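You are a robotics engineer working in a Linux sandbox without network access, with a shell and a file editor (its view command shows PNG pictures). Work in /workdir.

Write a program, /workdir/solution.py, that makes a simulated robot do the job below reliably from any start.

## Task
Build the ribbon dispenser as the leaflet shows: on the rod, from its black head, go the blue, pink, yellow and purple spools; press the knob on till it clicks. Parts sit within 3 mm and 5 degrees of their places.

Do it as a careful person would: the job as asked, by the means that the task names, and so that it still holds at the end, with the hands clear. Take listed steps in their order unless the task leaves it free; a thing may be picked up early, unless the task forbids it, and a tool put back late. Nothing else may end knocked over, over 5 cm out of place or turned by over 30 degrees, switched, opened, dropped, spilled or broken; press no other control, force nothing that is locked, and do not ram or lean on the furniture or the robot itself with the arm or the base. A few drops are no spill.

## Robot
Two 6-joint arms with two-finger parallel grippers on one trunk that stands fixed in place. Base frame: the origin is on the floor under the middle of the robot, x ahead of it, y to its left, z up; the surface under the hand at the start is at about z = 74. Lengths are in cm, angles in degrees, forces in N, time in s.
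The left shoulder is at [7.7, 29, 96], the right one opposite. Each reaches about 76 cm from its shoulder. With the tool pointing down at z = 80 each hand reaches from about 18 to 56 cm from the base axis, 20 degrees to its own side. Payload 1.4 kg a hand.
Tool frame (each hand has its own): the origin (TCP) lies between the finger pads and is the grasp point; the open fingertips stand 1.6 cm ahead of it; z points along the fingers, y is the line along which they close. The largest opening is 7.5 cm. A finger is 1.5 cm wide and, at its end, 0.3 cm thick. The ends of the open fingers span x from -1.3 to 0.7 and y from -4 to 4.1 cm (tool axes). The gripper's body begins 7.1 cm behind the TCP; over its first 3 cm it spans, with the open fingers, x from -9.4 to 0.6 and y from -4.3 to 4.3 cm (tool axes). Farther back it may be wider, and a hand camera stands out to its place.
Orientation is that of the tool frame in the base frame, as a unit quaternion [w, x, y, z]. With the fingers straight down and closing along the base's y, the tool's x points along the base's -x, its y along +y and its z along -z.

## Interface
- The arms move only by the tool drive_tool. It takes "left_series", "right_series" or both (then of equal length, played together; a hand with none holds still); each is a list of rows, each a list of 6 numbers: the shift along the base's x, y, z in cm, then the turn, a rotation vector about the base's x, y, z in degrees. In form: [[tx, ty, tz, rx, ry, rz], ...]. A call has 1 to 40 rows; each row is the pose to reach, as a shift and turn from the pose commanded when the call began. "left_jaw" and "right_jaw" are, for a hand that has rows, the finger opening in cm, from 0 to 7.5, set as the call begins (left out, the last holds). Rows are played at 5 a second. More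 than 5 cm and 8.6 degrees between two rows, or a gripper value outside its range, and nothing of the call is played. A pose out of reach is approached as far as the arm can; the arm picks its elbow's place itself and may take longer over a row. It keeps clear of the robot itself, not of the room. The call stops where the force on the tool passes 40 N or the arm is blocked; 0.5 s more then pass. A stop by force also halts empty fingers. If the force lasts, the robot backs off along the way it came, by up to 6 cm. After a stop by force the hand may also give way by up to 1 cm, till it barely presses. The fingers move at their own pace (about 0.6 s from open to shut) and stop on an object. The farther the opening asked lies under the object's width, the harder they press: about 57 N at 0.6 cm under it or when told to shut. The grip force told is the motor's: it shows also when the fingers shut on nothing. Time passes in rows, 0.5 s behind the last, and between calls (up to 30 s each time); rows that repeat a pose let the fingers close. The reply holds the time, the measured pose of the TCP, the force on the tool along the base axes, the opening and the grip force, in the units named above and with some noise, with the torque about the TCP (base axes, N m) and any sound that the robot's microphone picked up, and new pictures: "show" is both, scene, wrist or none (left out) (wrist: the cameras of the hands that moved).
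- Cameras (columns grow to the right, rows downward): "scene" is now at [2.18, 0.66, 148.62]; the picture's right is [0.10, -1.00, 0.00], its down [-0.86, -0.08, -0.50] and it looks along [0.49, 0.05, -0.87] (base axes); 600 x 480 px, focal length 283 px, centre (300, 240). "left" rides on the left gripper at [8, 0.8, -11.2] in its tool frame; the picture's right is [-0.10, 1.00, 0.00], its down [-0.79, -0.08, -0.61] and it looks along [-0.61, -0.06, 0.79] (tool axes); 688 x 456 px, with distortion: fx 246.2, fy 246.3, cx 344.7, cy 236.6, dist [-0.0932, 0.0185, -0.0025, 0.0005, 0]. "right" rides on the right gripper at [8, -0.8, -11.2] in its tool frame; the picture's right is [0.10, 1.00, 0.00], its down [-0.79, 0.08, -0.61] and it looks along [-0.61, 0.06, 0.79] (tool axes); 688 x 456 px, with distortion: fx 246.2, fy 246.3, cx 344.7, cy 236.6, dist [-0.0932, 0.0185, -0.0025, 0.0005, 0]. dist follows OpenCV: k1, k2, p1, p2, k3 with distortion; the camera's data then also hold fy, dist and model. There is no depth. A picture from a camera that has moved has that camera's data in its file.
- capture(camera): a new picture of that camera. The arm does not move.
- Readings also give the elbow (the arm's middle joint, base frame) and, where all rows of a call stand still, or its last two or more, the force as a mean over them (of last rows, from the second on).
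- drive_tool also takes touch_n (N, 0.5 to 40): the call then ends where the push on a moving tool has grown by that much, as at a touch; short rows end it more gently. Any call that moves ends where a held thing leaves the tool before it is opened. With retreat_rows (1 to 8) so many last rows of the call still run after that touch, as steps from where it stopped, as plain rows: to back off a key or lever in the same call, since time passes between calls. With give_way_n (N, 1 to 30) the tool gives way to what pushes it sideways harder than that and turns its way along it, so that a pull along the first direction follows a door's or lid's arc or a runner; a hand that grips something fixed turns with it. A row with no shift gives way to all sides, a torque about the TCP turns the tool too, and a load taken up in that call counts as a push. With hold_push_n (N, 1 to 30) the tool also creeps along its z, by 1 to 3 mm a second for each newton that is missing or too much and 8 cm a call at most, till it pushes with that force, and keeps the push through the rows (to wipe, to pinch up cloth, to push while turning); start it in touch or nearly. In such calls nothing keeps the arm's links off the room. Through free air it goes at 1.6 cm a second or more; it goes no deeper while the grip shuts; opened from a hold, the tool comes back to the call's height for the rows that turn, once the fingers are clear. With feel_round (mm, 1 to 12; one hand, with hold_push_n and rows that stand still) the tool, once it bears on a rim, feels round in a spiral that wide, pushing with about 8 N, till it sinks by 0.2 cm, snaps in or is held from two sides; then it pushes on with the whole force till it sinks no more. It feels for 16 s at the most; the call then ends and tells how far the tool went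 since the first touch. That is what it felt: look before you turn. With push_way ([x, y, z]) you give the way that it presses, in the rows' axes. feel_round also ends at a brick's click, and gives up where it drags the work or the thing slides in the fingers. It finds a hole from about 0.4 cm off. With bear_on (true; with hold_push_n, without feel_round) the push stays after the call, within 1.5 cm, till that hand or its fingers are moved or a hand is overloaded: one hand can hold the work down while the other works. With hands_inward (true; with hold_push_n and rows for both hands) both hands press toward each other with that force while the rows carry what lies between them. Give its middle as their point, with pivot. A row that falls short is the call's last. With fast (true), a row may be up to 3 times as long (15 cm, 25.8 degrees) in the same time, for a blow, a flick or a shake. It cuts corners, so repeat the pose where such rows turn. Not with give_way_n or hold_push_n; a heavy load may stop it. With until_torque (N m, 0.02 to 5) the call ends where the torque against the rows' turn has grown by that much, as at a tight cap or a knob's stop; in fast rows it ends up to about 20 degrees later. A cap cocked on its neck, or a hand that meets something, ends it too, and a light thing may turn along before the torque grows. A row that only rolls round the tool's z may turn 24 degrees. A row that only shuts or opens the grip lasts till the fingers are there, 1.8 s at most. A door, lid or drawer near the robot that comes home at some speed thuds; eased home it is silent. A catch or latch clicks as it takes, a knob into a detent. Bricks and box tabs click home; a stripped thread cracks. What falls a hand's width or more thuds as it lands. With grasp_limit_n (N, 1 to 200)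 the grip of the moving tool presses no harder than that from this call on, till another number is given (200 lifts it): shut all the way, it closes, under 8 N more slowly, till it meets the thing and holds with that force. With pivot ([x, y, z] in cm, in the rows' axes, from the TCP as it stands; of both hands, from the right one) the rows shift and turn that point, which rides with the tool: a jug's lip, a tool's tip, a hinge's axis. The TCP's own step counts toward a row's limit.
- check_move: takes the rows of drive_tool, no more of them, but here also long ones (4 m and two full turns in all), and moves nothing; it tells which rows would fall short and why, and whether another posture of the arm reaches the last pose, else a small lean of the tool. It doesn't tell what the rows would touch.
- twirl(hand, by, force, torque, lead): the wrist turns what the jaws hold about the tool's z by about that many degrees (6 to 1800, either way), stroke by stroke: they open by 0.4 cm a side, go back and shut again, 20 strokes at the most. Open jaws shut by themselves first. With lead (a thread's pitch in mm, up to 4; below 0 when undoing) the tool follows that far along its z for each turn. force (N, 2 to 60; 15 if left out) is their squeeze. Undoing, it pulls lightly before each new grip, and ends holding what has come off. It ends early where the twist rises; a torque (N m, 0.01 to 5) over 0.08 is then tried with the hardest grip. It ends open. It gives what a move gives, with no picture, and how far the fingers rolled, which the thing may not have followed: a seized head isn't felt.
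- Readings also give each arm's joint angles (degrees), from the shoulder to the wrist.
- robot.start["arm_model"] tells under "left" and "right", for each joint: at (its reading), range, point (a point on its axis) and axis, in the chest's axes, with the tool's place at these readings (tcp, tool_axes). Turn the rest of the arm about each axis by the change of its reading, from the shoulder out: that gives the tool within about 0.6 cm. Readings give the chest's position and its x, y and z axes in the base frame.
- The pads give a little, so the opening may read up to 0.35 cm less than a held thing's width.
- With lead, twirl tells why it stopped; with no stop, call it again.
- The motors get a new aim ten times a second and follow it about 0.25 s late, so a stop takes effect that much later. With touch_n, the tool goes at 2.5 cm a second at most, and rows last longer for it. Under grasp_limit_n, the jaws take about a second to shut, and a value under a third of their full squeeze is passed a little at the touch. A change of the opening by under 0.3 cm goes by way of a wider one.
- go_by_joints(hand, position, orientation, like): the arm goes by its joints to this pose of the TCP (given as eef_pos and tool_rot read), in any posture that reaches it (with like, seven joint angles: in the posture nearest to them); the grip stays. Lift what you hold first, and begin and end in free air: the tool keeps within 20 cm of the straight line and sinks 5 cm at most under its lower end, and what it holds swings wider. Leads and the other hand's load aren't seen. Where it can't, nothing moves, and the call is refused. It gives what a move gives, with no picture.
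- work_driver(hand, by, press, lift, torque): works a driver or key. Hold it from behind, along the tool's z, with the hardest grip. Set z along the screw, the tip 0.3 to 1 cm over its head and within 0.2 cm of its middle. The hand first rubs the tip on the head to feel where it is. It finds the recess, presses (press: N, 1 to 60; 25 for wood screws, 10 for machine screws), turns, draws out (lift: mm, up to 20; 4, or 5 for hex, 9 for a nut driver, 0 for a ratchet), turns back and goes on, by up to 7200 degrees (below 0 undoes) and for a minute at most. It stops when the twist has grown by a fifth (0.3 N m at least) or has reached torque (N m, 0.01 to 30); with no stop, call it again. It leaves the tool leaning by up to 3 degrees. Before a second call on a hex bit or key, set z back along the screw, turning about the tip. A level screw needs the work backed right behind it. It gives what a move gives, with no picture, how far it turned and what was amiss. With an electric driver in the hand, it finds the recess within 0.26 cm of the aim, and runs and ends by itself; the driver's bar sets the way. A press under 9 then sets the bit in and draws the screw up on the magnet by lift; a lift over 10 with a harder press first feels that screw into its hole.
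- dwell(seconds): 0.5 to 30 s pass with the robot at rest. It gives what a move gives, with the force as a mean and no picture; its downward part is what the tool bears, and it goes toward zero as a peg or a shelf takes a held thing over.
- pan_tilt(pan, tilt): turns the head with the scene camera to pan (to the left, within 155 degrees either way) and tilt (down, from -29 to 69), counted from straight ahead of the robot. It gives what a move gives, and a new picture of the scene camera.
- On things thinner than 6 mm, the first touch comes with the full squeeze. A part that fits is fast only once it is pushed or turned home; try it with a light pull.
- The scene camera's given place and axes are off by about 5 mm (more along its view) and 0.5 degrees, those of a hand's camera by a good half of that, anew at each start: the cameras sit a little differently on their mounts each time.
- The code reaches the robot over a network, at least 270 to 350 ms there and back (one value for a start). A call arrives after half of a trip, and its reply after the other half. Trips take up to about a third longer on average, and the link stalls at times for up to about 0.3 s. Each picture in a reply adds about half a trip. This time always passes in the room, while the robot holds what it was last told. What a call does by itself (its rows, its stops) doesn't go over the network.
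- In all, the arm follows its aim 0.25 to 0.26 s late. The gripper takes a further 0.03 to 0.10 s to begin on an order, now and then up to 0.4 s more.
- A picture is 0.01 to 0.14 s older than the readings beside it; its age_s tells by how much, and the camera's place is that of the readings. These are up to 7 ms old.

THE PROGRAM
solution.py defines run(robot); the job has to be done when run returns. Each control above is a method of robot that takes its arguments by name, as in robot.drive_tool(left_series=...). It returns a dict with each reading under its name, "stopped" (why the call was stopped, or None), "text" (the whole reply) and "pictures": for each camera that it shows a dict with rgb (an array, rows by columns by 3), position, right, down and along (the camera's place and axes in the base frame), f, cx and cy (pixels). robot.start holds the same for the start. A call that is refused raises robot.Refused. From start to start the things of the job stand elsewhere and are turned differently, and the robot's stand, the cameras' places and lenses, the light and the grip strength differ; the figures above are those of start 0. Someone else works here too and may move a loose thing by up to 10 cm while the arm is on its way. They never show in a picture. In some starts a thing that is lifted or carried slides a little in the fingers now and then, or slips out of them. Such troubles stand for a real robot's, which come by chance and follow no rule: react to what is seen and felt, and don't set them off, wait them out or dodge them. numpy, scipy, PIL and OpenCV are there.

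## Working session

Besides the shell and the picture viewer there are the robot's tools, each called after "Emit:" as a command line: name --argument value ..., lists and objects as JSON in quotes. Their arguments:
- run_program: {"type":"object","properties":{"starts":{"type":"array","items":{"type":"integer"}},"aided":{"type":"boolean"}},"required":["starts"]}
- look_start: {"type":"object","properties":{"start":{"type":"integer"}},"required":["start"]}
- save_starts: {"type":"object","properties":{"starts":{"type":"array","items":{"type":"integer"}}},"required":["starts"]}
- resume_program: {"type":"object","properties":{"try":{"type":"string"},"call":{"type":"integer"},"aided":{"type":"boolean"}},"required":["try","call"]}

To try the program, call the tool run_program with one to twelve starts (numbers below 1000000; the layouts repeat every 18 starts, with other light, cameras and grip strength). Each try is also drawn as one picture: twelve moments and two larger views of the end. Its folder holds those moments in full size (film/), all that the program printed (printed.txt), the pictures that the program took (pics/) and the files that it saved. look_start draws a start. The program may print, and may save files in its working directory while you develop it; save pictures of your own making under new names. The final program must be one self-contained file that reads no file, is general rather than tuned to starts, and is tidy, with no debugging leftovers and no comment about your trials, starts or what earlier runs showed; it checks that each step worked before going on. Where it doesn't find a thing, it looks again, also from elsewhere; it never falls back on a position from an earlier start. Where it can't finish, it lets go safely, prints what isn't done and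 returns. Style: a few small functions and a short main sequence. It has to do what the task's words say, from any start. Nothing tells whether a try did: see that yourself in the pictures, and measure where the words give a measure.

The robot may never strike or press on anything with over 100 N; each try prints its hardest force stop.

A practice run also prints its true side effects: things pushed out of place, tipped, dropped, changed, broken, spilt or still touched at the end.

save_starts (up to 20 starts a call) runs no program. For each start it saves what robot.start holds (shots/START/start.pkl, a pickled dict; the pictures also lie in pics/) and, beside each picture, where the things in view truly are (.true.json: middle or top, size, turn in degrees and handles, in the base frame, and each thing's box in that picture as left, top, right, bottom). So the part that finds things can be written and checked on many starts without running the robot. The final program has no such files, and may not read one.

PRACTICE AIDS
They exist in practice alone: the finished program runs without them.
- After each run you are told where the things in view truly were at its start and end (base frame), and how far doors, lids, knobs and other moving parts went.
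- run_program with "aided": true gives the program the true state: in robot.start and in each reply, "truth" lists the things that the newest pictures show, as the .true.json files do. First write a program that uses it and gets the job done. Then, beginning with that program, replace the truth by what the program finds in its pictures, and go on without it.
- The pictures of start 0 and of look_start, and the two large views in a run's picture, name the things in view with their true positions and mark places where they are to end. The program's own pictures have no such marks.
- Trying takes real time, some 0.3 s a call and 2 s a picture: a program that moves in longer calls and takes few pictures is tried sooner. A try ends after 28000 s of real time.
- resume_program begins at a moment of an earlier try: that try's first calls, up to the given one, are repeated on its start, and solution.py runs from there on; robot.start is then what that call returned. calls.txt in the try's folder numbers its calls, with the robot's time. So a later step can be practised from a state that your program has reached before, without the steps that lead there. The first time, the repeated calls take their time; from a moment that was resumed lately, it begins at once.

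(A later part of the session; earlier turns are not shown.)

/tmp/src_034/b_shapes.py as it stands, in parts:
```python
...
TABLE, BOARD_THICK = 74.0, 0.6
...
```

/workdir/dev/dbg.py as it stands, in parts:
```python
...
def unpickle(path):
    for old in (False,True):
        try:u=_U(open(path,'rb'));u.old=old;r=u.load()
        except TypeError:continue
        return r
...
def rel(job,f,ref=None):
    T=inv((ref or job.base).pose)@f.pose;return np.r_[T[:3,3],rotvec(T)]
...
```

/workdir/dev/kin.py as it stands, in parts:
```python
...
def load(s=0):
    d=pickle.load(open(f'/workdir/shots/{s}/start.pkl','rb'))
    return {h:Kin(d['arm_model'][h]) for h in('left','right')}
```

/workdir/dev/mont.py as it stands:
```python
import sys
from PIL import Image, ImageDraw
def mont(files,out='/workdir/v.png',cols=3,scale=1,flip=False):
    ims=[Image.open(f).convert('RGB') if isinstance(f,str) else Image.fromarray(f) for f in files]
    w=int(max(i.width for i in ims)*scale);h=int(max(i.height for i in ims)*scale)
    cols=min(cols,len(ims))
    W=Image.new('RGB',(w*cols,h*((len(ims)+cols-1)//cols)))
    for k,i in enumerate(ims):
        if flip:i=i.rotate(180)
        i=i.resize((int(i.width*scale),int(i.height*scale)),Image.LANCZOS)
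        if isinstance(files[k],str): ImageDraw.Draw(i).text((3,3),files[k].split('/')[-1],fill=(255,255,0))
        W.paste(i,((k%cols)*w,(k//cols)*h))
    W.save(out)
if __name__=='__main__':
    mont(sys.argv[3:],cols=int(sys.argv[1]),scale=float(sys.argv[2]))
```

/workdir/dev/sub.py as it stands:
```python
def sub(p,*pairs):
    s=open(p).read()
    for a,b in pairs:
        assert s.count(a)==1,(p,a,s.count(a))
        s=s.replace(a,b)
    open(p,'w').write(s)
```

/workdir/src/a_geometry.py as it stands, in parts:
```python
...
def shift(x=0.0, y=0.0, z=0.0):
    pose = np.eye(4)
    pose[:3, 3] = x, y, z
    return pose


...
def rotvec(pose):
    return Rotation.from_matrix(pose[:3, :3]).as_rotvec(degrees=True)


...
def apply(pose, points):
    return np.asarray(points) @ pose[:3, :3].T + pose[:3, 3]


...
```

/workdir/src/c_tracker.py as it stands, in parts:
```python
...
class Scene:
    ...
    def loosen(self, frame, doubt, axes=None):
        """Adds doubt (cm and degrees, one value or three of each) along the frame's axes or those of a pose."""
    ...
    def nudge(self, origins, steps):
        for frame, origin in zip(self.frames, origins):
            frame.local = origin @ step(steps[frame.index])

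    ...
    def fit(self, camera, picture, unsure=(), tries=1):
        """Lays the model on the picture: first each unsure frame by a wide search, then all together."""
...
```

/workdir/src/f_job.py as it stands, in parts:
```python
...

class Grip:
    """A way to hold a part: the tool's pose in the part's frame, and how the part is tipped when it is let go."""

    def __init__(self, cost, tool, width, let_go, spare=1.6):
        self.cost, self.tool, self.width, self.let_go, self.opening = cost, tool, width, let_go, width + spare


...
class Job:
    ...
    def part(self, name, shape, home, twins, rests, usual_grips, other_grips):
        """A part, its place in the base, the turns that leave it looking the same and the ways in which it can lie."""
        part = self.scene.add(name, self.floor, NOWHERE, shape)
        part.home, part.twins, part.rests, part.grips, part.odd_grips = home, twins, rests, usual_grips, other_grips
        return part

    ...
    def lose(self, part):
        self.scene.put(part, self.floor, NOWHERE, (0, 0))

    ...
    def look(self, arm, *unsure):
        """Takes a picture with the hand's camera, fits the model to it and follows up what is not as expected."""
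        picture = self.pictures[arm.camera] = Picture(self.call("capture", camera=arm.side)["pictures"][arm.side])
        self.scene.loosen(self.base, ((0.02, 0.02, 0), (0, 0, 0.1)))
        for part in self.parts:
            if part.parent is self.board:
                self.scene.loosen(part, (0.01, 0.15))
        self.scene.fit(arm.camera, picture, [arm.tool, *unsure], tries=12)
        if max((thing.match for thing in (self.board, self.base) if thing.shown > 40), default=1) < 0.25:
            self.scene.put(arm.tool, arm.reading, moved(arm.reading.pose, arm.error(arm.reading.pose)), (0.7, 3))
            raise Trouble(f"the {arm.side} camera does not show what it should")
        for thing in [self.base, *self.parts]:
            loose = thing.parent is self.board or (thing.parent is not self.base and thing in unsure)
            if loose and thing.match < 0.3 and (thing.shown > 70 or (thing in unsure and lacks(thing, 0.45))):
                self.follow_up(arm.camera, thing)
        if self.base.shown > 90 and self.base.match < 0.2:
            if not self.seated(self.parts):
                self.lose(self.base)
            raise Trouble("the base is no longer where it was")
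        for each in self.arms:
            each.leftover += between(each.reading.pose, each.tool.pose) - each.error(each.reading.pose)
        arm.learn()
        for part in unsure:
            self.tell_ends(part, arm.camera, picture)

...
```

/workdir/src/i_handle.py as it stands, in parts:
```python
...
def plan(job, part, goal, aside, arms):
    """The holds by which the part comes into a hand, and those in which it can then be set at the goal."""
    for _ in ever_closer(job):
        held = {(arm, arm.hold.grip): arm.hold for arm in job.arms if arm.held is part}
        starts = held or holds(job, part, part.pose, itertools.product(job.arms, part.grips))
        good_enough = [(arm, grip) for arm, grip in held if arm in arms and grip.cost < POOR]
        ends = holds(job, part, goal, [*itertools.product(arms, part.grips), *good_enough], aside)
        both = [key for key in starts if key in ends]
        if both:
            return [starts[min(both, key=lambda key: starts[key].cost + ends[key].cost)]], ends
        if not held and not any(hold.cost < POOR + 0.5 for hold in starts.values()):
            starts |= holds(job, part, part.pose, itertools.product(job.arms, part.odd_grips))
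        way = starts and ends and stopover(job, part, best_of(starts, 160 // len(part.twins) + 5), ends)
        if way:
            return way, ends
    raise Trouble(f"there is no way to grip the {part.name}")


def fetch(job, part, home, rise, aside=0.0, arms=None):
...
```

View /workdir/v.png

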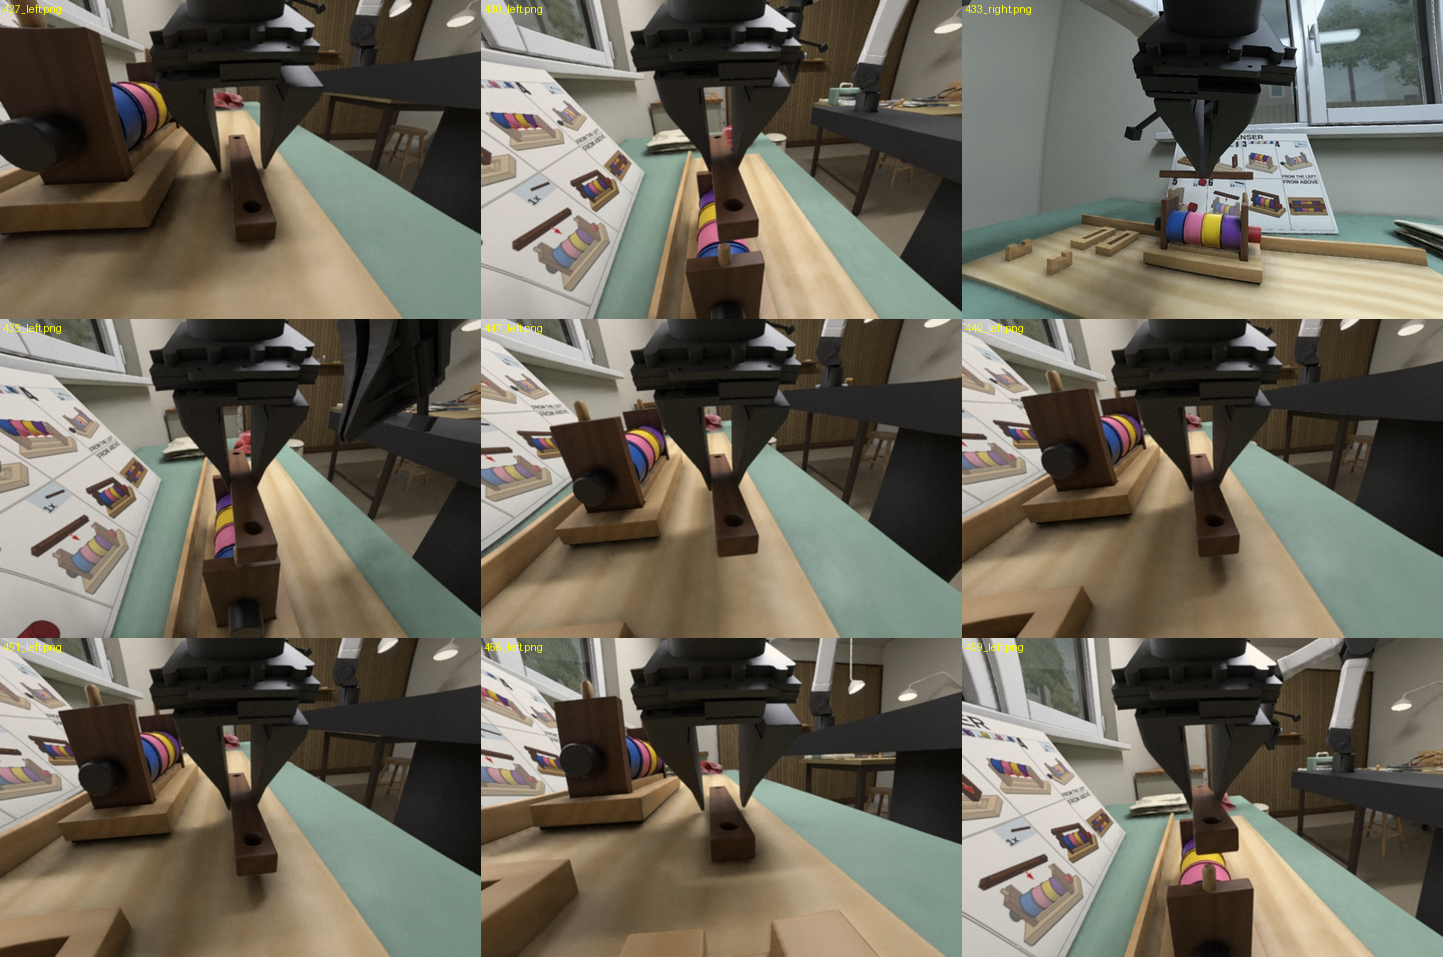

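```bash
cd /workdir && sed -n '86,135p' runs/043_start1004/calls.txt | sed 's/ s drive_tool/d/;s/ s capture/C/' | tr '\n' ';'; ls runs/043_start1004/pics | grep png | awk -F_ '$1>90 && $1<165' | tr '\n' ' '; python - <<'E'
import sys,glob;sys.path.insert(0,'dev')
from mont import mont
f=[x for x in sorted(glob.glob('runs/043_start1004/pics/*.png')) if 96<int(x.split('/')[-1][:3])<150][:12]
mont(f,cols=4,scale=.55,flip=True)
E
cat > solution.py <<'E'
def run(robot):
    print(robot.start["text"][:900])
E
```

```text
86 343.9d;87 345.2d;88 346.6d;89 349.1d;90 356.4d;91 357.8 s pan_tilt;92 365.9d;93 366.2C;94 374.7d;95 384.6d;96 389.5d;97 389.9C;98 415.3d;99 420.4d;100 428.2d;101 428.6C;102 433.3d;103 433.6C;104 436.9d;105 438.9d;106 448.1d;107 448.5C;108 452.7d;109 453.1C;110 456.9d;111 458.2d;112 462.7d;113 463.1C;114 466.7d;115 468.8d;116 478.7d;117 479.0C;118 483.2d;119 483.6C;120 489.3d;121 489.6C;122 493.2d;123 493.6C;124 497.1d;125 497.5C;126 501.1d;127 502.6d;128 505.5d;129 505.9C;130 525.4d;131 533.8d;132 534.2C;133 538.9d;134 539.3C;135 542.5d;094_right.png 097_right.png 100_right.png 105_right.png 107_right.png 116_scene.png 118_right.png 123_left.png 128_right.png 130_right.png 135_right.png 137_right.png 142_right.png 146_right.png 148_right.png 151_right.png 153_right.png 155_right.png 159_right.png 163_right.png 
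```

View /workdir/v.png

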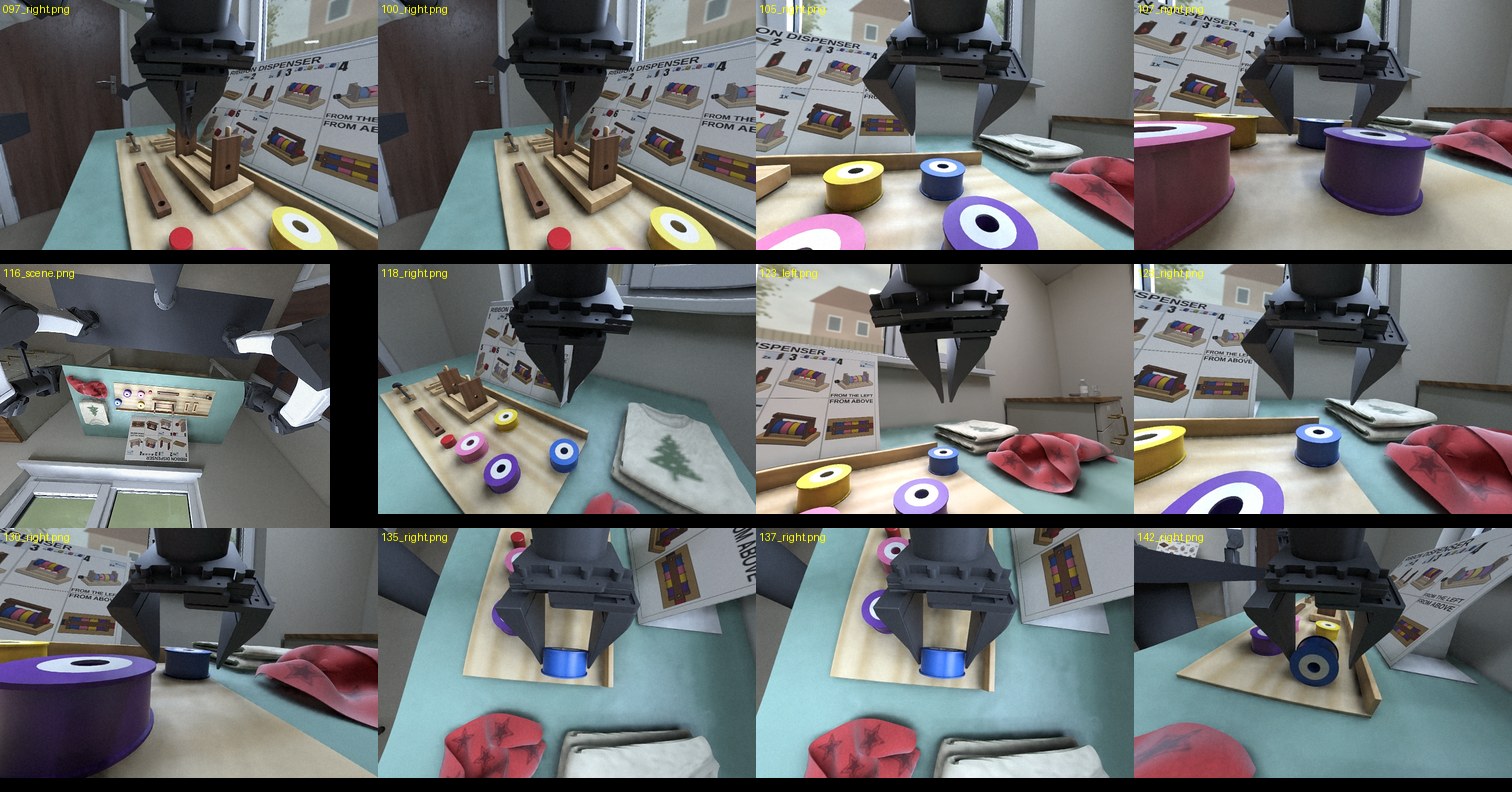

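Emit:
resume_program --try "043_start1005" --call 393

```text
start 1005: the program ran to its end; ended at 1354 s after 0 calls; force stops 1, the hardest at 40 N; side effects: rd handle is still touched; picture: runs/044_start1005/film.png
truly, at the start (base frame, cm): dispenser upright middle [55.0, 21.5, 80.0], turned -90.0 degrees; dispenser upright middle [55.0, 27.5, 80.0], turned -90.0 degrees; blue ribbon spool middle [56.0, -20.0, 75.9], turned -90.0 degrees; pink ribbon spool middle [47.5, -11.0, 75.9], turned -90.0 degrees; yellow ribbon spool middle [56.0, -11.0, 75.9], turned -90.0 degrees; purple ribbon spool middle [47.5, -20.0, 75.9], turned -90.0 degrees; steel spool rod middle [45.7, 28.2, 76.6], turned 0.0 degrees; dispenser handle middle [45.5, 7.0, 75.2], turned -90.0 degrees; red rod knob middle [45.5, -5.0, 75.5], turned -90.0 degrees; red napkin middle [46.4, -44.5, 75.7], its own corners [[53.0, -34.7, 74.5], [48.7, -41.4, 74.0], [38.8, -54.0, 74.1], [50.9, -43.3, 77.8]], 28% lying open; ribbon project board middle [51.5, 5.0, 75.5], turned -90.0 degrees; dispenser base middle [55.0, 5.0, 76.1], turned -90.0 degrees; folded cream t-shirt middle [67.3, -44.3, 77.1], turned -89.0 degrees
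truly, at the end (base frame, cm): dispenser upright middle [55.0, -1.1, 80.6], turned -90.0 degrees; dispenser upright middle [55.1, 11.1, 80.6], turned -90.0 degrees; blue ribbon spool middle [55.0, 9.2, 79.7], turned 0.0 degrees; pink ribbon spool middle [55.0, 6.3, 79.7], turned 0.0 degrees; yellow ribbon spool middle [55.0, 3.6, 79.7], turned 0.0 degrees; purple ribbon spool middle [55.0, 0.7, 79.7], turned 0.0 degrees; steel spool rod middle [55.1, 5.3, 79.6], turned -1.0 degrees; dispenser handle middle [54.4, 5.2, 87.5], turned -90.0 degrees; red rod knob middle [55.0, -2.7, 79.6], turned 179.0 degrees; dispenser base middle [55.0, 5.0, 76.1], turned -90.0 degrees; ribbon project board middle [51.5, 5.0, 75.5], turned -90.0 degrees; dispenser leaflet middle [79.6, -0.1, 87.3], turned -81.0 degrees; red napkin middle [46.4, -44.5, 75.7], its own corners [[53.0, -34.7, 74.5], [48.7, -41.4, 74.0], [38.8, -54.0, 74.1], [50.9, -43.3, 77.8]], 28% lying open
time: 1353.6
left_eef_pos: [55.03, 4.09, 88.13]
left_tool_rot: [0.198, 0.697, 0.668, -0.167]
left_ft_force: [-3.7, 1.8, -4.4]
left_torque: [0.01, 0.02, 0.01]
left_width: 1.9
left_gripper_force: 54.1
left_joint angles: [23.9, 66.5, 0.0, 25.0, 73.5, 63.6, -65.0]
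left_elbow: [29.99, 19.42, 106.51]
right_eef_pos: [24.89, -42.52, 95.6]
right_tool_rot: [0.068, 0.036, 0.997, 0.011]
right_ft_force: [1.0, 0.1, -0.5]
right_torque: [-0.01, 0.05, 0.01]
right_width: 1.51
right_gripper_force: 0.1
right_joint angles: [-32.1, -6.8, 0.0, 115.6, 65.2, 84.9, -27.8]
right_elbow: [5.01, -29.41, 122.2]
left joints allow a turn about the tool's z of: [50.0, 0.0]
chest position: [0.02, -0.0, 95.99]
chest axes: [[1.0, 0.0, -0.0001], [0.0, 1.0, 0.0], [0.0001, 0.0, 1.0]]
head pan, tilt: [0.1, 57.9]
stops so far: 1, the hardest at 40 N
stopped in row 4 (left hand): the force on the tool passed its limit at 40 N (th
```

```bash
cd /workdir; cat > solution.py <<'E'
def run(robot):
    print(robot.start["text"][850:1600])
E
python - <<'E'
import pickle
s=pickle.load(open('/workdir/shots/0/start.pkl','rb'))
print(s['arm_model']['left']['range'])
E
```

```text
[[-148.0, 173.0], [-88.0, 118.0], [0.0, 0.0], [2.0, 175.0], [-88.0, 88.0], [2.0, 178.0], [-118.0, 118.0]]
```

Emit:
resume_program --try "043_start1005" --call 393

```text
start 1005: the program ran to its end; ended at 1354 s after 0 calls; force stops 1, the hardest at 40 N; side effects: rd handle is still touched; picture: runs/045_start1005/film.png
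truly, at the start (base frame, cm): dispenser upright middle [55.0, 21.5, 80.0], turned -90.0 degrees; dispenser upright middle [55.0, 27.5, 80.0], turned -90.0 degrees; blue ribbon spool middle [56.0, -20.0, 75.9], turned -90.0 degrees; pink ribbon spool middle [47.5, -11.0, 75.9], turned -90.0 degrees; yellow ribbon spool middle [56.0, -11.0, 75.9], turned -90.0 degrees; purple ribbon spool middle [47.5, -20.0, 75.9], turned -90.0 degrees; steel spool rod middle [45.7, 28.2, 76.6], turned 0.0 degrees; dispenser handle middle [45.5, 7.0, 75.2], turned -90.0 degrees; red rod knob middle [45.5, -5.0, 75.5], turned -90.0 degrees; red napkin middle [46.4, -44.5, 75.7], its own corners [[53.0, -34.7, 74.5], [48.7, -41.4, 74.0], [38.8, -54.0, 74.1], [50.9, -43.3, 77.8]], 28% lying open; ribbon project board middle [51.5, 5.0, 75.5], turned -90.0 degrees; dispenser base middle [55.0, 5.0, 76.1], turned -90.0 degrees; folded cream t-shirt middle [67.3, -44.3, 77.1], turned -89.0 degrees
truly, at the end (base frame, cm): dispenser upright middle [55.0, -1.1, 80.6], turned -90.0 degrees; dispenser upright middle [55.1, 11.1, 80.6], turned -90.0 degrees; blue ribbon spool middle [55.0, 9.2, 79.7], turned 0.0 degrees; pink ribbon spool middle [55.0, 6.3, 79.7], turned 0.0 degrees; yellow ribbon spool middle [55.0, 3.6, 79.7], turned 0.0 degrees; purple ribbon spool middle [55.0, 0.7, 79.7], turned 0.0 degrees; steel spool rod middle [55.1, 5.3, 79.6], turned -1.0 degrees; dispenser handle middle [54.4, 5.2, 87.5], turned -90.0 degrees; red rod knob middle [55.0, -2.7, 79.6], turned 179.0 degrees; dispenser base middle [55.0, 5.0, 76.1], turned -90.0 degrees; ribbon project board middle [51.5, 5.0, 75.5], turned -90.0 degrees; dispenser leaflet middle [79.6, -0.1, 87.3], turned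 -81.0 degrees; red napkin middle [46.4, -44.5, 75.7], its own corners [[53.0, -34.7, 74.5], [48.7, -41.4, 74.0], [38.8, -54.0, 74.1], [50.9, -43.3, 77.8]], 28% lying open
the force on the tool passed its limit at 40 N (the readings are from after the stop); the commanded pose is now the measured one
```

```bash
cd /workdir && python - <<'E'
import sys;sys.path.insert(0,'dev')
from sub import sub
sub('src/f_job.py',
('''            if part.parent is self.board:
                self.scene.loosen(part, (0.01, 0.15))
        self.scene.fit(arm.camera, picture, [arm.tool, *unsure], tries=12)
        if max((thing.match for thing in (self.board, self.base) if thing.shown > 40), default=1) < 0.25:
''','''            if part.parent is self.board:
                self.scene.loosen(part, (0.01, 0.15))
                keep_above_ground(part)
        poses, spread = [frame.local for frame in self.scene.frames], self.scene.spread.copy()
        self.scene.fit(arm.camera, picture, [arm.tool, *unsure], tries=12)
        if max((thing.match for thing in (self.board, self.base) if thing.shown > 40), default=1) < 0.25:
            self.scene.nudge(poses, np.zeros(len(spread)))
            self.scene.spread = spread
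'''),
('''class Grip:
''','''def keep_above_ground(part):
    """Raises the model of a loose part that has sunk into the board or the table."""
    x, y, z = apply(part.local, part.skin).T
    ground = np.where((np.abs(x) < 10) & (np.abs(y) < 33.5), 0, -BOARD_THICK)
    part.local = shift(z=max((ground - z).max() - 0.2, 0)) @ part.local


class Grip:
'''))
sub('src/i_handle.py',
('''            return way, ends
    raise Trouble''','''            return way, ends
    if part.parent is job.board:
        job.lose(part)
    raise Trouble'''))
open('dev/dbg.py','a').write('''_kag=lib.keep_above_ground
def kag(part):
    z=part.local[2,3];_kag(part)
    if part.local[2,3]-z>.08:print('  RAISED',part.name,'%.2f'%(part.local[2,3]-z),part.local[:3,3],rotvec(part.local))
lib.keep_above_ground=kag
_plan=lib.plan
def plan_(job,part,*a):
    print('   plan',part.name,rel(job,part,job.board));return _plan(job,part,*a)
lib.plan=plan_
''')
E
printf 'import sys; sys.path.insert(0,"/workdir/dev")\nimport dbg\ndef run(robot):\n    dbg.go(robot,most=650)\n' > solution.py
timeout 200 python - <<'E'
import sys;sys.path.insert(0,'/workdir/dev')
from dbg import *
import glob
for f in sorted(glob.glob('runs/04[02]_*/step10.pkl')+glob.glob('runs/038_*/step10.pkl')):
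    job=unpickle(f)[0];print(f[5:17],rel(job,job.handle,job.board),'%.2f'%apply(job.handle.local,job.handle.skin)[:,2].min(),job.elbow_room)
E
```

```text
038_start11/ [-6.04  1.97  0.62 -0.14 -0.75 -0.17] -0.01 2.8
038_start17/ [ -6.     2.     0.58   2.18  -0.02 179.96] -0.04 2.8
038_start2/s [-6.01  1.93  0.6  -0.17  0.02 -0.07] -0.03 2.8
038_start3/s [-6.02  1.98  0.62 -0.01  1.02 -0.  ] -0.00 2.8
038_start6/s [-6.02  2.01  0.59 -0.06  2.33 -0.19] -0.06 2.8
040_start10/ [-6.04  1.98  0.6  -0.02  0.52 -0.04] -0.01 2.8
040_start12/ [ -6.04   1.99   0.59   1.22  -0.03 179.9 ] -0.03 2.8
040_start14/ [ -6.04   1.93   0.6   -1.26   0.08 179.78] -0.02 2.8
040_start8/s [-6.04  1.92  0.62  0.    0.6  -0.  ] 0.01 2.8
042_start18/ [ -6.06   1.96   0.6    1.37  -0.37 179.9 ] -0.04 2.8
042_start19/ [ -6.04   1.95   0.59   0.57  -0.04 179.94] -0.02 2.8
042_start23/ [ -6.07   1.97   0.61   1.24   0.06 179.73] -0.01 2.8
042_start25/ [-6.04  1.94  0.61 -0.05  0.36 -0.15] -0.00 2.8
042_start31/ [-15.33  12.62  -0.01   0.22   0.85  -4.29] -0.65 2.8
042_start40/ [ -6.05   1.98   0.6    3.05  -0.12 179.97] -0.05 2.8
```

```bash
cd /workdir; ls; ls runs | tail; cat solution.py; cat dev/go; cat dev/build; wc -l src/*
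```

```text
dev
m0.png
m1.png
pics
runs
shots
solution.py
src
start0
truth_all.txt
v.png
042_start31
042_start40
043_start1000
043_start1001
043_start1002
043_start1004
043_start1005
043_start1006
044_start1005
045_start1005
import sys; sys.path.insert(0,"/workdir/dev")
import dbg
def run(robot):
    dbg.go(robot,most=650)
#!/bin/bash
printf 'import sys; sys.path.insert(0,"/workdir/dev")\nimport dbg\ndef run(robot):\n    dbg.go(robot,%s)\n' "$1" > /workdir/solution.py
#!/bin/bash
cd /workdir && python3 - <<'P'
import glob
t='\n\n'.join(open(f).read() for f in sorted(glob.glob('src/[a-z]_*.py')))
t=''.join(l for l in t.splitlines(True) if '# DEV' not in l)
open('solution.py','w').write(t);compile(t,'s','exec');print(t.count('\n'),'lines')
P
   183 src/a_geometry.py
    83 src/b_shapes.py
   247 src/c_tracker.py
    58 src/d_kinematics.py
   203 src/e_arm.py
   247 src/f_job.py
   284 src/g_find.py
   119 src/h_choose.py
   231 src/i_handle.py
   279 src/j_steps.py
    39 src/k_main.py
  1973 total
```

```bash
cd /workdir; cat src/f_job.py src/h_choose.py
```

```text
# ---------------------------------------------------------------- knowing where things are

def spins(degrees):
    return [turn(z=z) for z in np.arange(0, 360, degrees)]


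ROUND = spins(7.5)
HALF_TURN = spins(180)
NOWHERE = shift(z=-1000)
PLATE = (16.3, 84.8)  # the x and z of the edge of the robot's mounting plate, from which the hands are kept
POOR = 4  # the cost of a grip that will do to carry a part, but not to fit it
RESTING = ((0.4, 0.4, 0.05), (1, 1, 4))  # the doubt about a thing that lies on a level surface


def lacks(thing, share=0.35):
    """Whether the last picture should show the thing, and clearly less than that share of its edges is there."""
    return thing.shown * (share - thing.match) > 4.5


def keep_above_ground(part):
    """Raises the model of a loose part that has sunk into the board or the table."""
    x, y, z = apply(part.local, part.skin).T
    ground = np.where((np.abs(x) < 10) & (np.abs(y) < 33.5), 0, -BOARD_THICK)
    part.local = shift(z=max((ground - z).max() - 0.2, 0)) @ part.local


class Grip:
    """A way to hold a part: the tool's pose in the part's frame, and how the part is tipped when it is let go."""

    def __init__(self, cost, tool, width, let_go, spare=1.6):
        self.cost, self.tool, self.width, self.let_go, self.opening = cost, tool, width, let_go, width + spare


def grips(width, at, tilts, back=0.0, cost=0.0, let_go=np.eye(4)):
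    """Grips of a part, the best first: tilted about the line on which the fingers close, and drawn back."""
    return [Grip(cost + 0.25 * k, at @ turn(y=-tilt) @ DOWN @ shift(z=-back), width, let_go)
            for k, tilt in enumerate(tilts)]


def tipped(x, z, degrees):
    """A part tipped over one of its edges, from where it settles by itself when it is let go."""
    return shift(x, 0, z) @ turn(y=degrees) @ shift(-x, 0, -z)


def odd_grips(width, places, back, let_go=np.eye(4)):
    """Grips from all round with the fingers only just open, for a part that has fallen."""
    return [Grip(POOR, at @ turn(y=tilt) @ DOWN @ shift(z=-back), width, let_go, 0.9)
            for at in places for tilt in range(0, 360, 20)]


class Job:
    """The robot, and what it knows of the kit."""

    def __init__(self, robot):
        self.robot, self.scene, self.sounds, self.pictures = robot, Scene(), "", {}
        self.elbow_room, self.least_room = 2.8, 0.3  # how far the arms keep apart, and a hand from things
        self.floor = self.scene.add("floor", None, np.eye(4))
        self.head = self.scene.add("head", None, np.eye(4))
        self.camera = self.scene.add("camera", self.head, np.eye(4), doubt=((0.3, 0.3, 0.7), 0.4))
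        self.board = self.scene.add("board", self.floor, NOWHERE, board_shape())
        self.around = self.scene.add("surroundings", self.board, np.eye(4), surroundings_shape())
        self.base = self.scene.add("base", self.floor, NOWHERE, base_shape())
        self.add_parts()
        self.arms = self.left, self.right = Arm(self, "left"), Arm(self, "right")

    def add_parts(self):
        flat, on_side, on_edge, over, across = np.eye(4), turn(90), turn(y=90), turn(180), turn(z=90)
        self.uprights = [self.part("upright", upright_shape(), shift(0, y, SLOT_FLOOR), HALF_TURN,
                                   [on_side, flat, on_edge],
                                   grips(1.0, shift(z=7), (10, 20, 0, 30, 40, 48))
                                   + grips(1.0, shift(z=6.8), (56, 64), 1.2, 2.5)
                                   + grips(5.0, shift(z=6.5) @ across, (52, 60, -42), 1.5, 3),
                                   odd_grips(1.0, [shift(z=z) for z in (1.6, 3, 5.9, 7.3)], 1.3)
                                   + odd_grips(5.0, [shift(z=z) @ across for z in (1.8, 4.4, 7)], 1.5))
                         for y in (-SLOT_Y, SLOT_Y)]
        self.spools = [self.part(colour + " spool", spool_shape(colour), shift(0, y, CRADLE_Z) @ on_side,
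                                 ROUND + [over @ spin for spin in ROUND], [flat, on_side],
                                 grips(5.2, flat, (44, 48, 40, 52), 0.9, 0, tipped(2.6, -1.3, -16))
                                 + grips(5.2, shift(z=-0.5), (108, 115, 100, 92, 122, 128), 1.0)
                                 + grips(5.2, shift(z=-0.3), (92,), 1.1, 1.5),
                                 odd_grips(5.2, [flat], 1.1) + odd_grips(2.6, [on_side], 2.0)[:1])
                       for colour, y in zip(COLOURS, SPOOL_YS)]
        self.rod = self.part("rod", rod_shape(), shift(0, HEAD_Y, AXIS_Z) @ on_side, ROUND, [turn(93.5)],
                             grips(2.38, shift(z=-1.1), (-118, -105, -90), 0.7)
                             + grips(2.38, shift(z=-1.4), (137, 141, 105, 90), 0.8, 0.5),
                             odd_grips(2.38, [shift(z=-0.9)], 0.9)
                             + odd_grips(0.8, [shift(z=z) for z in (3, 6, 9)], 1.35))
        self.knob = self.part("knob", knob_shape(), shift(0, KNOB_Y, AXIS_Z) @ on_side, ROUND, [flat, over, on_side],
                              grips(2.4, shift(z=0.4), (-30, -25, -33, 48), 0.75)
                              + grips(2.4, shift(z=0.4), (-40, -45), 0.9, 1.5)
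                              + grips(2.4, flat, (-132, -136), 1.2, 2, tipped(-1.2, 0.9, -17)),
                              odd_grips(2.4, [flat], 1.2) + odd_grips(1.8, [on_side], 1.0)[:1])
        self.handle = self.part("handle", handle_shape(), shift(z=HANDLE_Z),
                                HALF_TURN + [over @ spin for spin in HALF_TURN], [flat],
                                grips(2.0, shift(z=-0.25) @ across, (15, 0, -15), 1.65)
                                + grips(2.0, shift(z=-0.05) @ across, (30, 42), 1.65, 0.5)
                                + grips(2.0, shift(y=-3, z=-0.05) @ across, (30, 42), 1.65, 1.5),
                                odd_grips(2.0, [shift(y=y) @ across for y in (0, 3, -3, 6, -6)], 1.5)
                                + odd_grips(1.2, [shift(y=y) @ on_edge @ across for y in (0, 4, -4)], 1.2,
                                            tipped(1, -0.6, 45)))
        self.parts = [*self.uprights, *self.spools, self.rod, self.knob, self.handle]

    def part(self, name, shape, home, twins, rests, usual_grips, other_grips):
        """A part, its place in the base, the turns that leave it looking the same and the ways in which it can lie."""
        part = self.scene.add(name, self.floor, NOWHERE, shape)
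        part.home, part.twins, part.rests, part.grips, part.odd_grips = home, twins, rests, usual_grips, other_grips
        return part

    def call(self, control, **arguments):
        reply = getattr(self.robot, control)(**arguments)
        self.sounds += "".join(line for line in reply["text"].splitlines() if line.startswith("heard"))
        if "left_eef_pos" in reply:
            for arm in self.arms:
                arm.read(reply)
        return reply

    def other(self, arm):
        return self.right if arm is self.left else self.left

    def lose(self, part):
        self.scene.put(part, self.floor, NOWHERE, (0, 0))

    def seated(self, parts):
        return [part for part in parts if part.parent is self.base]

    def is_lost(self, part):
        return part.parent is self.floor

    def look(self, arm, *unsure):
        """Takes a picture with the hand's camera, fits the model to it and follows up what is not as expected."""
        picture = self.pictures[arm.camera] = Picture(self.call("capture", camera=arm.side)["pictures"][arm.side])
        self.scene.loosen(self.base, ((0.02, 0.02, 0), (0, 0, 0.1)))
        for part in self.parts:
            if part.parent is self.board:
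                self.scene.loosen(part, (0.01, 0.15))
                keep_above_ground(part)
        poses, spread = [frame.local for frame in self.scene.frames], self.scene.spread.copy()
        self.scene.fit(arm.camera, picture, [arm.tool, *unsure], tries=12)
        if max((thing.match for thing in (self.board, self.base) if thing.shown > 40), default=1) < 0.25:
            self.scene.nudge(poses, np.zeros(len(spread)))
            self.scene.spread = spread
            self.scene.put(arm.tool, arm.reading, moved(arm.reading.pose, arm.error(arm.reading.pose)), (0.7, 3))
            raise Trouble(f"the {arm.side} camera does not show what it should")
        for thing in [self.base, *self.parts]:
            loose = thing.parent is self.board or (thing.parent is not self.base and thing in unsure)
            if loose and thing.match < 0.3 and (thing.shown > 70 or (thing in unsure and lacks(thing, 0.45))):
                self.follow_up(arm.camera, thing)
        if self.base.shown > 90 and self.base.match < 0.2:
            if not self.seated(self.parts):
                self.lose(self.base)
            raise Trouble("the base is no longer where it was")
        for each in self.arms:
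            each.leftover += between(each.reading.pose, each.tool.pose) - each.error(each.reading.pose)
        arm.learn()
        for part in unsure:
            self.tell_ends(part, arm.camera, picture)

    def tell_ends(self, part, camera, picture):
        """Weighs at which end an upright has its peg or the knob its hole, and turns the model over if need be."""
        if part.parent in (self.base, self.floor):
            return
        middle, local = shift(*part.shape[0].skin.mean(0)), part.local
        over = middle @ turn(y=180) @ inv(middle)
        if part is self.knob:
            part.right_way_round = 10 * self.knob_agrees(camera, picture)
        elif part in self.uprights and part.right_way_round < 15:
            for sign, part.local in ((-1, local @ over), (1, local)):
                edges = Edges(self.scene.frames, camera, picture).measure(4)
                own = edges.owner == self.scene.frames.index(part)
                peg = edges.weight * edges.lit * own * np.isin(edges.solid, (1, 2))
                buried = apply(part.pose, part.skin)[:, 2].min() < self.board.place[2] - 1
                part.right_way_round += sign * (peg @ (edges.nearest(0 * peg, 2.0)[1] - 0.27) - 20 * buried)
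        if part.right_way_round < -4:
            part.right_way_round *= -1
            self.scene.put(part, part.parent, part.pose @ over, (0.15, 2), part.pose @ middle)
            for arm in (arm for arm in self.arms if arm.held is part):
                arm.revise_grip(POOR)
                arm.hold.grip.let_go = np.eye(4)
                raise Trouble(f"the {part.name} is held the wrong way round")

    def knob_agrees(self, camera, picture):
        """1 if the knob's face shows a hole, or none, as the model has it; -1 if not; 0 if it is not seen well."""
        eye, ticks = apply(inv(self.knob.pose), camera.place), np.linspace(-1.1, 1.1, 23)
        end = np.sign(eye[2])
        places = apply(self.knob.pose, np.stack([*np.meshgrid(ticks, ticks), np.full((23, 23), 0.9 * end)], -1))
        seen, rays = apply(inv(camera.pose), places), places[5:18:3, 5:18:3].reshape(-1, 3) - camera.place
        flat = seen[..., :2] / np.maximum(seen[..., 2:], 0.1)
        if (picture.focal[0] * (abs(eye[2]) - 0.9) < 5 * eye @ eye or not picture.inside(flat).all()
                or cast(self.scene.frames, camera.place, rays)[0].min() < 0.99):
            return 0
        colours = picture.sample(flat)
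        light = cv2.GaussianBlur(np.log(colours.sum(2) + 10), (0, 0), 1)
        ring = [np.roll(light, np.round(5.5 * spin[:2, 0]).astype(int), (0, 1)) for spin in spins(30)]
        pit, (red, green, _) = (np.min(ring, 0) - light)[6:17, 6:17].max(), np.median(colours[5:18, 5:18], (0, 1))
        return end * (int(abs(pit) < 0.08) - int(pit > 0.3)) * (red > 1.4 * green)

    def follow_up(self, camera, thing):
        """Looks for a thing that is not where it was: first close by, and then all over the picture."""
        scene, picture, before = self.scene, self.pictures[camera], (thing.local, self.scene.spread.copy())
        lying, held = thing.parent is self.board, thing.parent.name.endswith("hand")
        middle = thing.parent.pose if held else shift(*apply(thing.pose, thing.skin.mean(0)))
        scene.loosen(thing, ((0.8, 0.8, 0), (0, 0, 8)) if thing is self.base else (0.5, 8), middle)
        needed = max(0.5, thing.match + 14 / thing.shown)
        if scene.seek(thing, camera, picture, tries=8) > needed or (lying and spot(self, camera, thing, 0.25)):
            scene.fit(camera, picture)
        else:
            thing.local, scene.spread = before
            if lying and thing is not self.base and thing.match < 0.15:
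                self.lose(thing)

    def overview(self, pan=None, tilt=58):
        """Takes a picture with the scene camera, the hands out of its way."""
        for arm in self.arms:
            arm.park()
        pan = np.degrees(np.arctan2(*self.board.place[1::-1])) if pan is None else pan
        data = self.call("pan_tilt", pan=float(pan), tilt=tilt)["pictures"]["scene"]
        self.head.local, self.pictures[self.camera] = camera_pose(data), Picture(data)
        self.scene.loosen(self.camera, (0.1, 0.1))

    def room(self, arm, pose, width, ignore=(), slack=0.0):
        """The hand's least distance from other things, as a multiple of what its errors call for."""
        pieces = [(arm.tool, pose)] + [(f, pose @ shift(y=s * width / 2)) for f, s in zip(arm.fingers, (1, -1))]
        if arm.held and arm.held not in ignore:
            pieces.append((arm.held, pose @ arm.held.local))
        skin, least = np.vstack([apply(at, piece.skin) for piece, at in pieces]), 4.0
        if skin[:, 0].min() < PLATE[0] + 5:
            least = (apply(arm.command(pose) @ inv(pose), skin)[:, ::2] - PLATE).max(1).min() / 0.4
        if self.other(arm).tool not in ignore:
            least = min(least, (arm.leeway(pose) - self.elbow_room) / 0.7)
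        for thing in [self.board, self.around, self.base, *self.parts]:
            if thing is not arm.held and thing not in ignore:
                least = min(least, gap(thing, thing.pose, skin, pose, slack))
                points = apply(thing.pose, thing.skin)
                points = points[((points > skin.min(0) - 3) & (points < skin.max(0) + 3)).all(1)]
                if len(points):
                    least = min(least, *(gap(piece, at, points, pose, slack) for piece, at in pieces))
        return least


def gap(thing, pose, points, tool, slack):
    """The points' least distance from a thing; one unit is 1.5 mm at the TCP and more away from it."""
    own = apply(inv(pose), points)
    near = ((own > thing.skin.min(0) - 3) & (own < thing.skin.max(0) + 3)).all(1)
    if not near.any():
        return np.inf
    distance = np.min([solid.distance(own[near]) for solid in thing.shape], 0) - slack
    return (distance / (0.12 + 0.035 * norm(points[near] - tool[:3, 3], axis=1))).min()
# ---------------------------------------------------------------- choosing poses

Hold = collections.namedtuple("Hold", "cost pose arm grip")


def drawn_up(pose, far):
    """The tool drawn upward as far as that goes without moving along the line on which the fingers close."""
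    return shift(*far * unit(Z - pose[2, 1] * pose[:3, 1])) @ pose


def best_pose(job, arm, options, widths, way, ignore=(), extra=lambda pose: 0):
    """Of the (cost, pose) options, the best for which the arm has reach and room all the way; None if there is none."""
    reached = []
    for cost, pose in options:
        margin = arm.reach(pose) if pose[2, 2] < -0.3 else -1
        if margin > 0.5:
            margin = min(margin, arm.reach(way(pose)[-1]) + 2)
            reached += [(cost + 3 * np.exp(-margin / 4), pose)] * int(margin > 0.5)
    best = None
    for cost, pose in sorted(reached, key=lambda option: option[0]):
        if best and cost >= best[0]:
            break
        room = job.room(arm, pose, widths[0], ignore)
        if room > job.least_room and not (best and cost + 6 * np.exp(-1.5 * room) >= best[0]):
            room = min(job.room(arm, stop, width, ignore) for stop in [pose, *way(pose)] for width in widths)
            cost += 6 * np.exp(-1.5 * room) + extra(pose)
            if room > job.least_room and (not best or cost < best[0]):
                best = cost, pose
    return best


def hidden(job, arm, pose, places, ignore=()):
    """The share of the places that the hand's camera would not see from that pose of the tool."""
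    eye = (pose @ arm.camera.local)[:3, 3]
    others = [frame for frame in job.scene.frames if not any(frame.rides_on(f) for f in (arm.tool, *ignore))]
    return np.mean(cast(others, eye, np.array(places) - eye)[0] < 0.97)


def watch(job, arm, places, yaw, dip, distance):
    """Takes the hand's camera to where it sees the places, about from that way and that far."""
    def drawback(pose):
        return 2 * np.exp(-job.room(arm, pose, 0, slack=1.0)) + 4 * hidden(job, arm, pose, places)

    options = []
    for turned, dipped, farther, (below, aside) in itertools.product(
            range(-45, 46, 15), range(-36, 25, 12), (0, 3, 6, 10, 16), ((14, 0), (26, 0), (8, 28), (8, -28))):
        view = turn(z=yaw + turned) @ turn(y=90 + dip + dipped) @ turn(z=90)
        camera = shift(*np.mean(places, 0)) @ view @ shift(z=-distance - farther) @ turn(-below) @ turn(y=aside)
        cost = abs(turned) / 30 + abs(dipped) / 25 + 3 * (dipped < -12) + farther / 6
        options.append((cost + abs(aside) / 60 + abs(below - 14) / 40, camera @ inv(arm.camera.local)))
    best = best_pose(job, arm, options, [0.6], lambda pose: [shift(z=-1) @ pose], extra=drawback)
    if not best:
        raise Trouble(f"the {arm.side} hand has no place to look from")
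    arm.travel(best[1], jaw=0.6)


def holds(job, part, pose, ways, aside=np.zeros(3), slant=0.8, letting_go=False):
    """The best way for each hand and grip to hold the part at that pose, coming down that far aside of it."""
    def way(tool):
        return [drawn_up(tool, 2), *(shift(*aside * share) @ tool for share in (0.2, 0.5, 1) if aside.any()),
                shift(*aside) @ drawn_up(tool, 5)]

    in_cradle = part in job.spools and norm((inv(job.base.pose) @ pose)[::2, 3] - (0, CRADLE_Z)) < 0.6
    ignore = (part, job.right.tool, job.left.tool, *job.seated(job.spools if in_cradle else []))
    found, middle = {}, [apply(pose, part.skin.mean(0))]
    for arm, grip in ways:
        tools = [pose @ twin @ (grip.let_go if letting_go else np.eye(4)) @ grip.tool for twin in part.twins]
        options = [(grip.cost + 2 * abs(tool[2, 1]), tool) for tool in tools if abs(tool[2, 1]) < slant]
        best = best_pose(job, arm, options, (grip.width - 0.3, grip.opening), way, ignore,
                         lambda tool: 0.7 * hidden(job, arm, tool, middle, ignore))
        if best:
            found[arm, grip] = Hold(*best, arm, grip)
    return found


def best_of(found, count):
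    return dict(sorted(found.items(), key=lambda item: item[1].cost)[:count])


def free_poses(job, part):
    """The ways in which the part could lie on the board clear of other things, the nearest first."""
    others = [thing for thing in [job.board, job.base, *job.parts] if thing is not part]
    places = sorted((apply(job.board.pose, (x, y, 0)) for x in (-6.5, -3.5, 0.5, 2.5, 4) for y in range(-30, 31, 3)),
                    key=lambda place: norm(place - part.place) + norm(place - job.base.place) / 2)
    places += [apply(job.board.pose, (-14, y, -BOARD_THICK)) for y in (15, -15, 25, -25, 0)]
    ways = [yaw @ rest for rest in part.rests for yaw in spins(360 if stands_round(part, rest) else 30)]
    if part in job.uprights:
        yield from (job.base.pose @ shift(0, 1.5, 3.5) @ way @ shift(z=-HOLE_Z) for way in ways[:12])  # on the cradle
    for place, way in itertools.product(places, ways):
        pose = rested(job, part, shift(*place) @ way @ shift(*-part.skin.mean(0)))
        points = apply(pose, part.skin)
        level = np.c_[points[:, :2], np.full(len(points), job.board.place[2] + 1.1)]
        x, y, _ = np.abs(apply(inv(job.board.pose), level)).T
        if ((x.max() < 10 and y.max() < 33.5 or x.min() > 11 and x.max() < 17)
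                and min(gap(thing, thing.pose, level, pose, 1.0) for thing in others) > 0):
            yield pose


def stopover(job, part, starts, ends):
    """Where to lay the part down for a new grip: the holds to pick it, to lay it down and, if any, to take it again."""
    best, tried = (np.inf,), 0
    least = sum(min(hold.cost for hold in found.values()) for found in (starts, ends))
    for pose in free_poses(job, part):
        firsts = holds(job, part, pose, starts, slant=0.75 if part is job.handle else 0.2, letting_go=True)
        seconds = firsts and holds(job, part, pose, ends, slant=0.2)
        for a, down in firsts.items():
            onward = [(up.cost + ends[b].cost + 6 * (not same_pinch(down, up)), up) for b, up in seconds.items()]
            cost, up = min(onward, key=lambda way: way[0], default=(job.scene.random.uniform(18, 26), None))
            best = min(best, (starts[a].cost + down.cost + cost, starts[a], down, up), key=lambda way: way[0])
        tried += bool(seconds) + bool(firsts) / 4
        if best[0] < least + 1 + tried / 6:
            break
    return best[1:]


def same_pinch(a, b):
    """Whether one hold turns into the other by a swing about the line on which the fingers close."""
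    return (a.arm is b.arm and a.grip.width == b.grip.width and angle(a.pose[:3, 1], b.pose[:3, 1]) < 25
            and norm(a.pose[:3, 3] - b.pose[:3, 3]) < 2.5)
```

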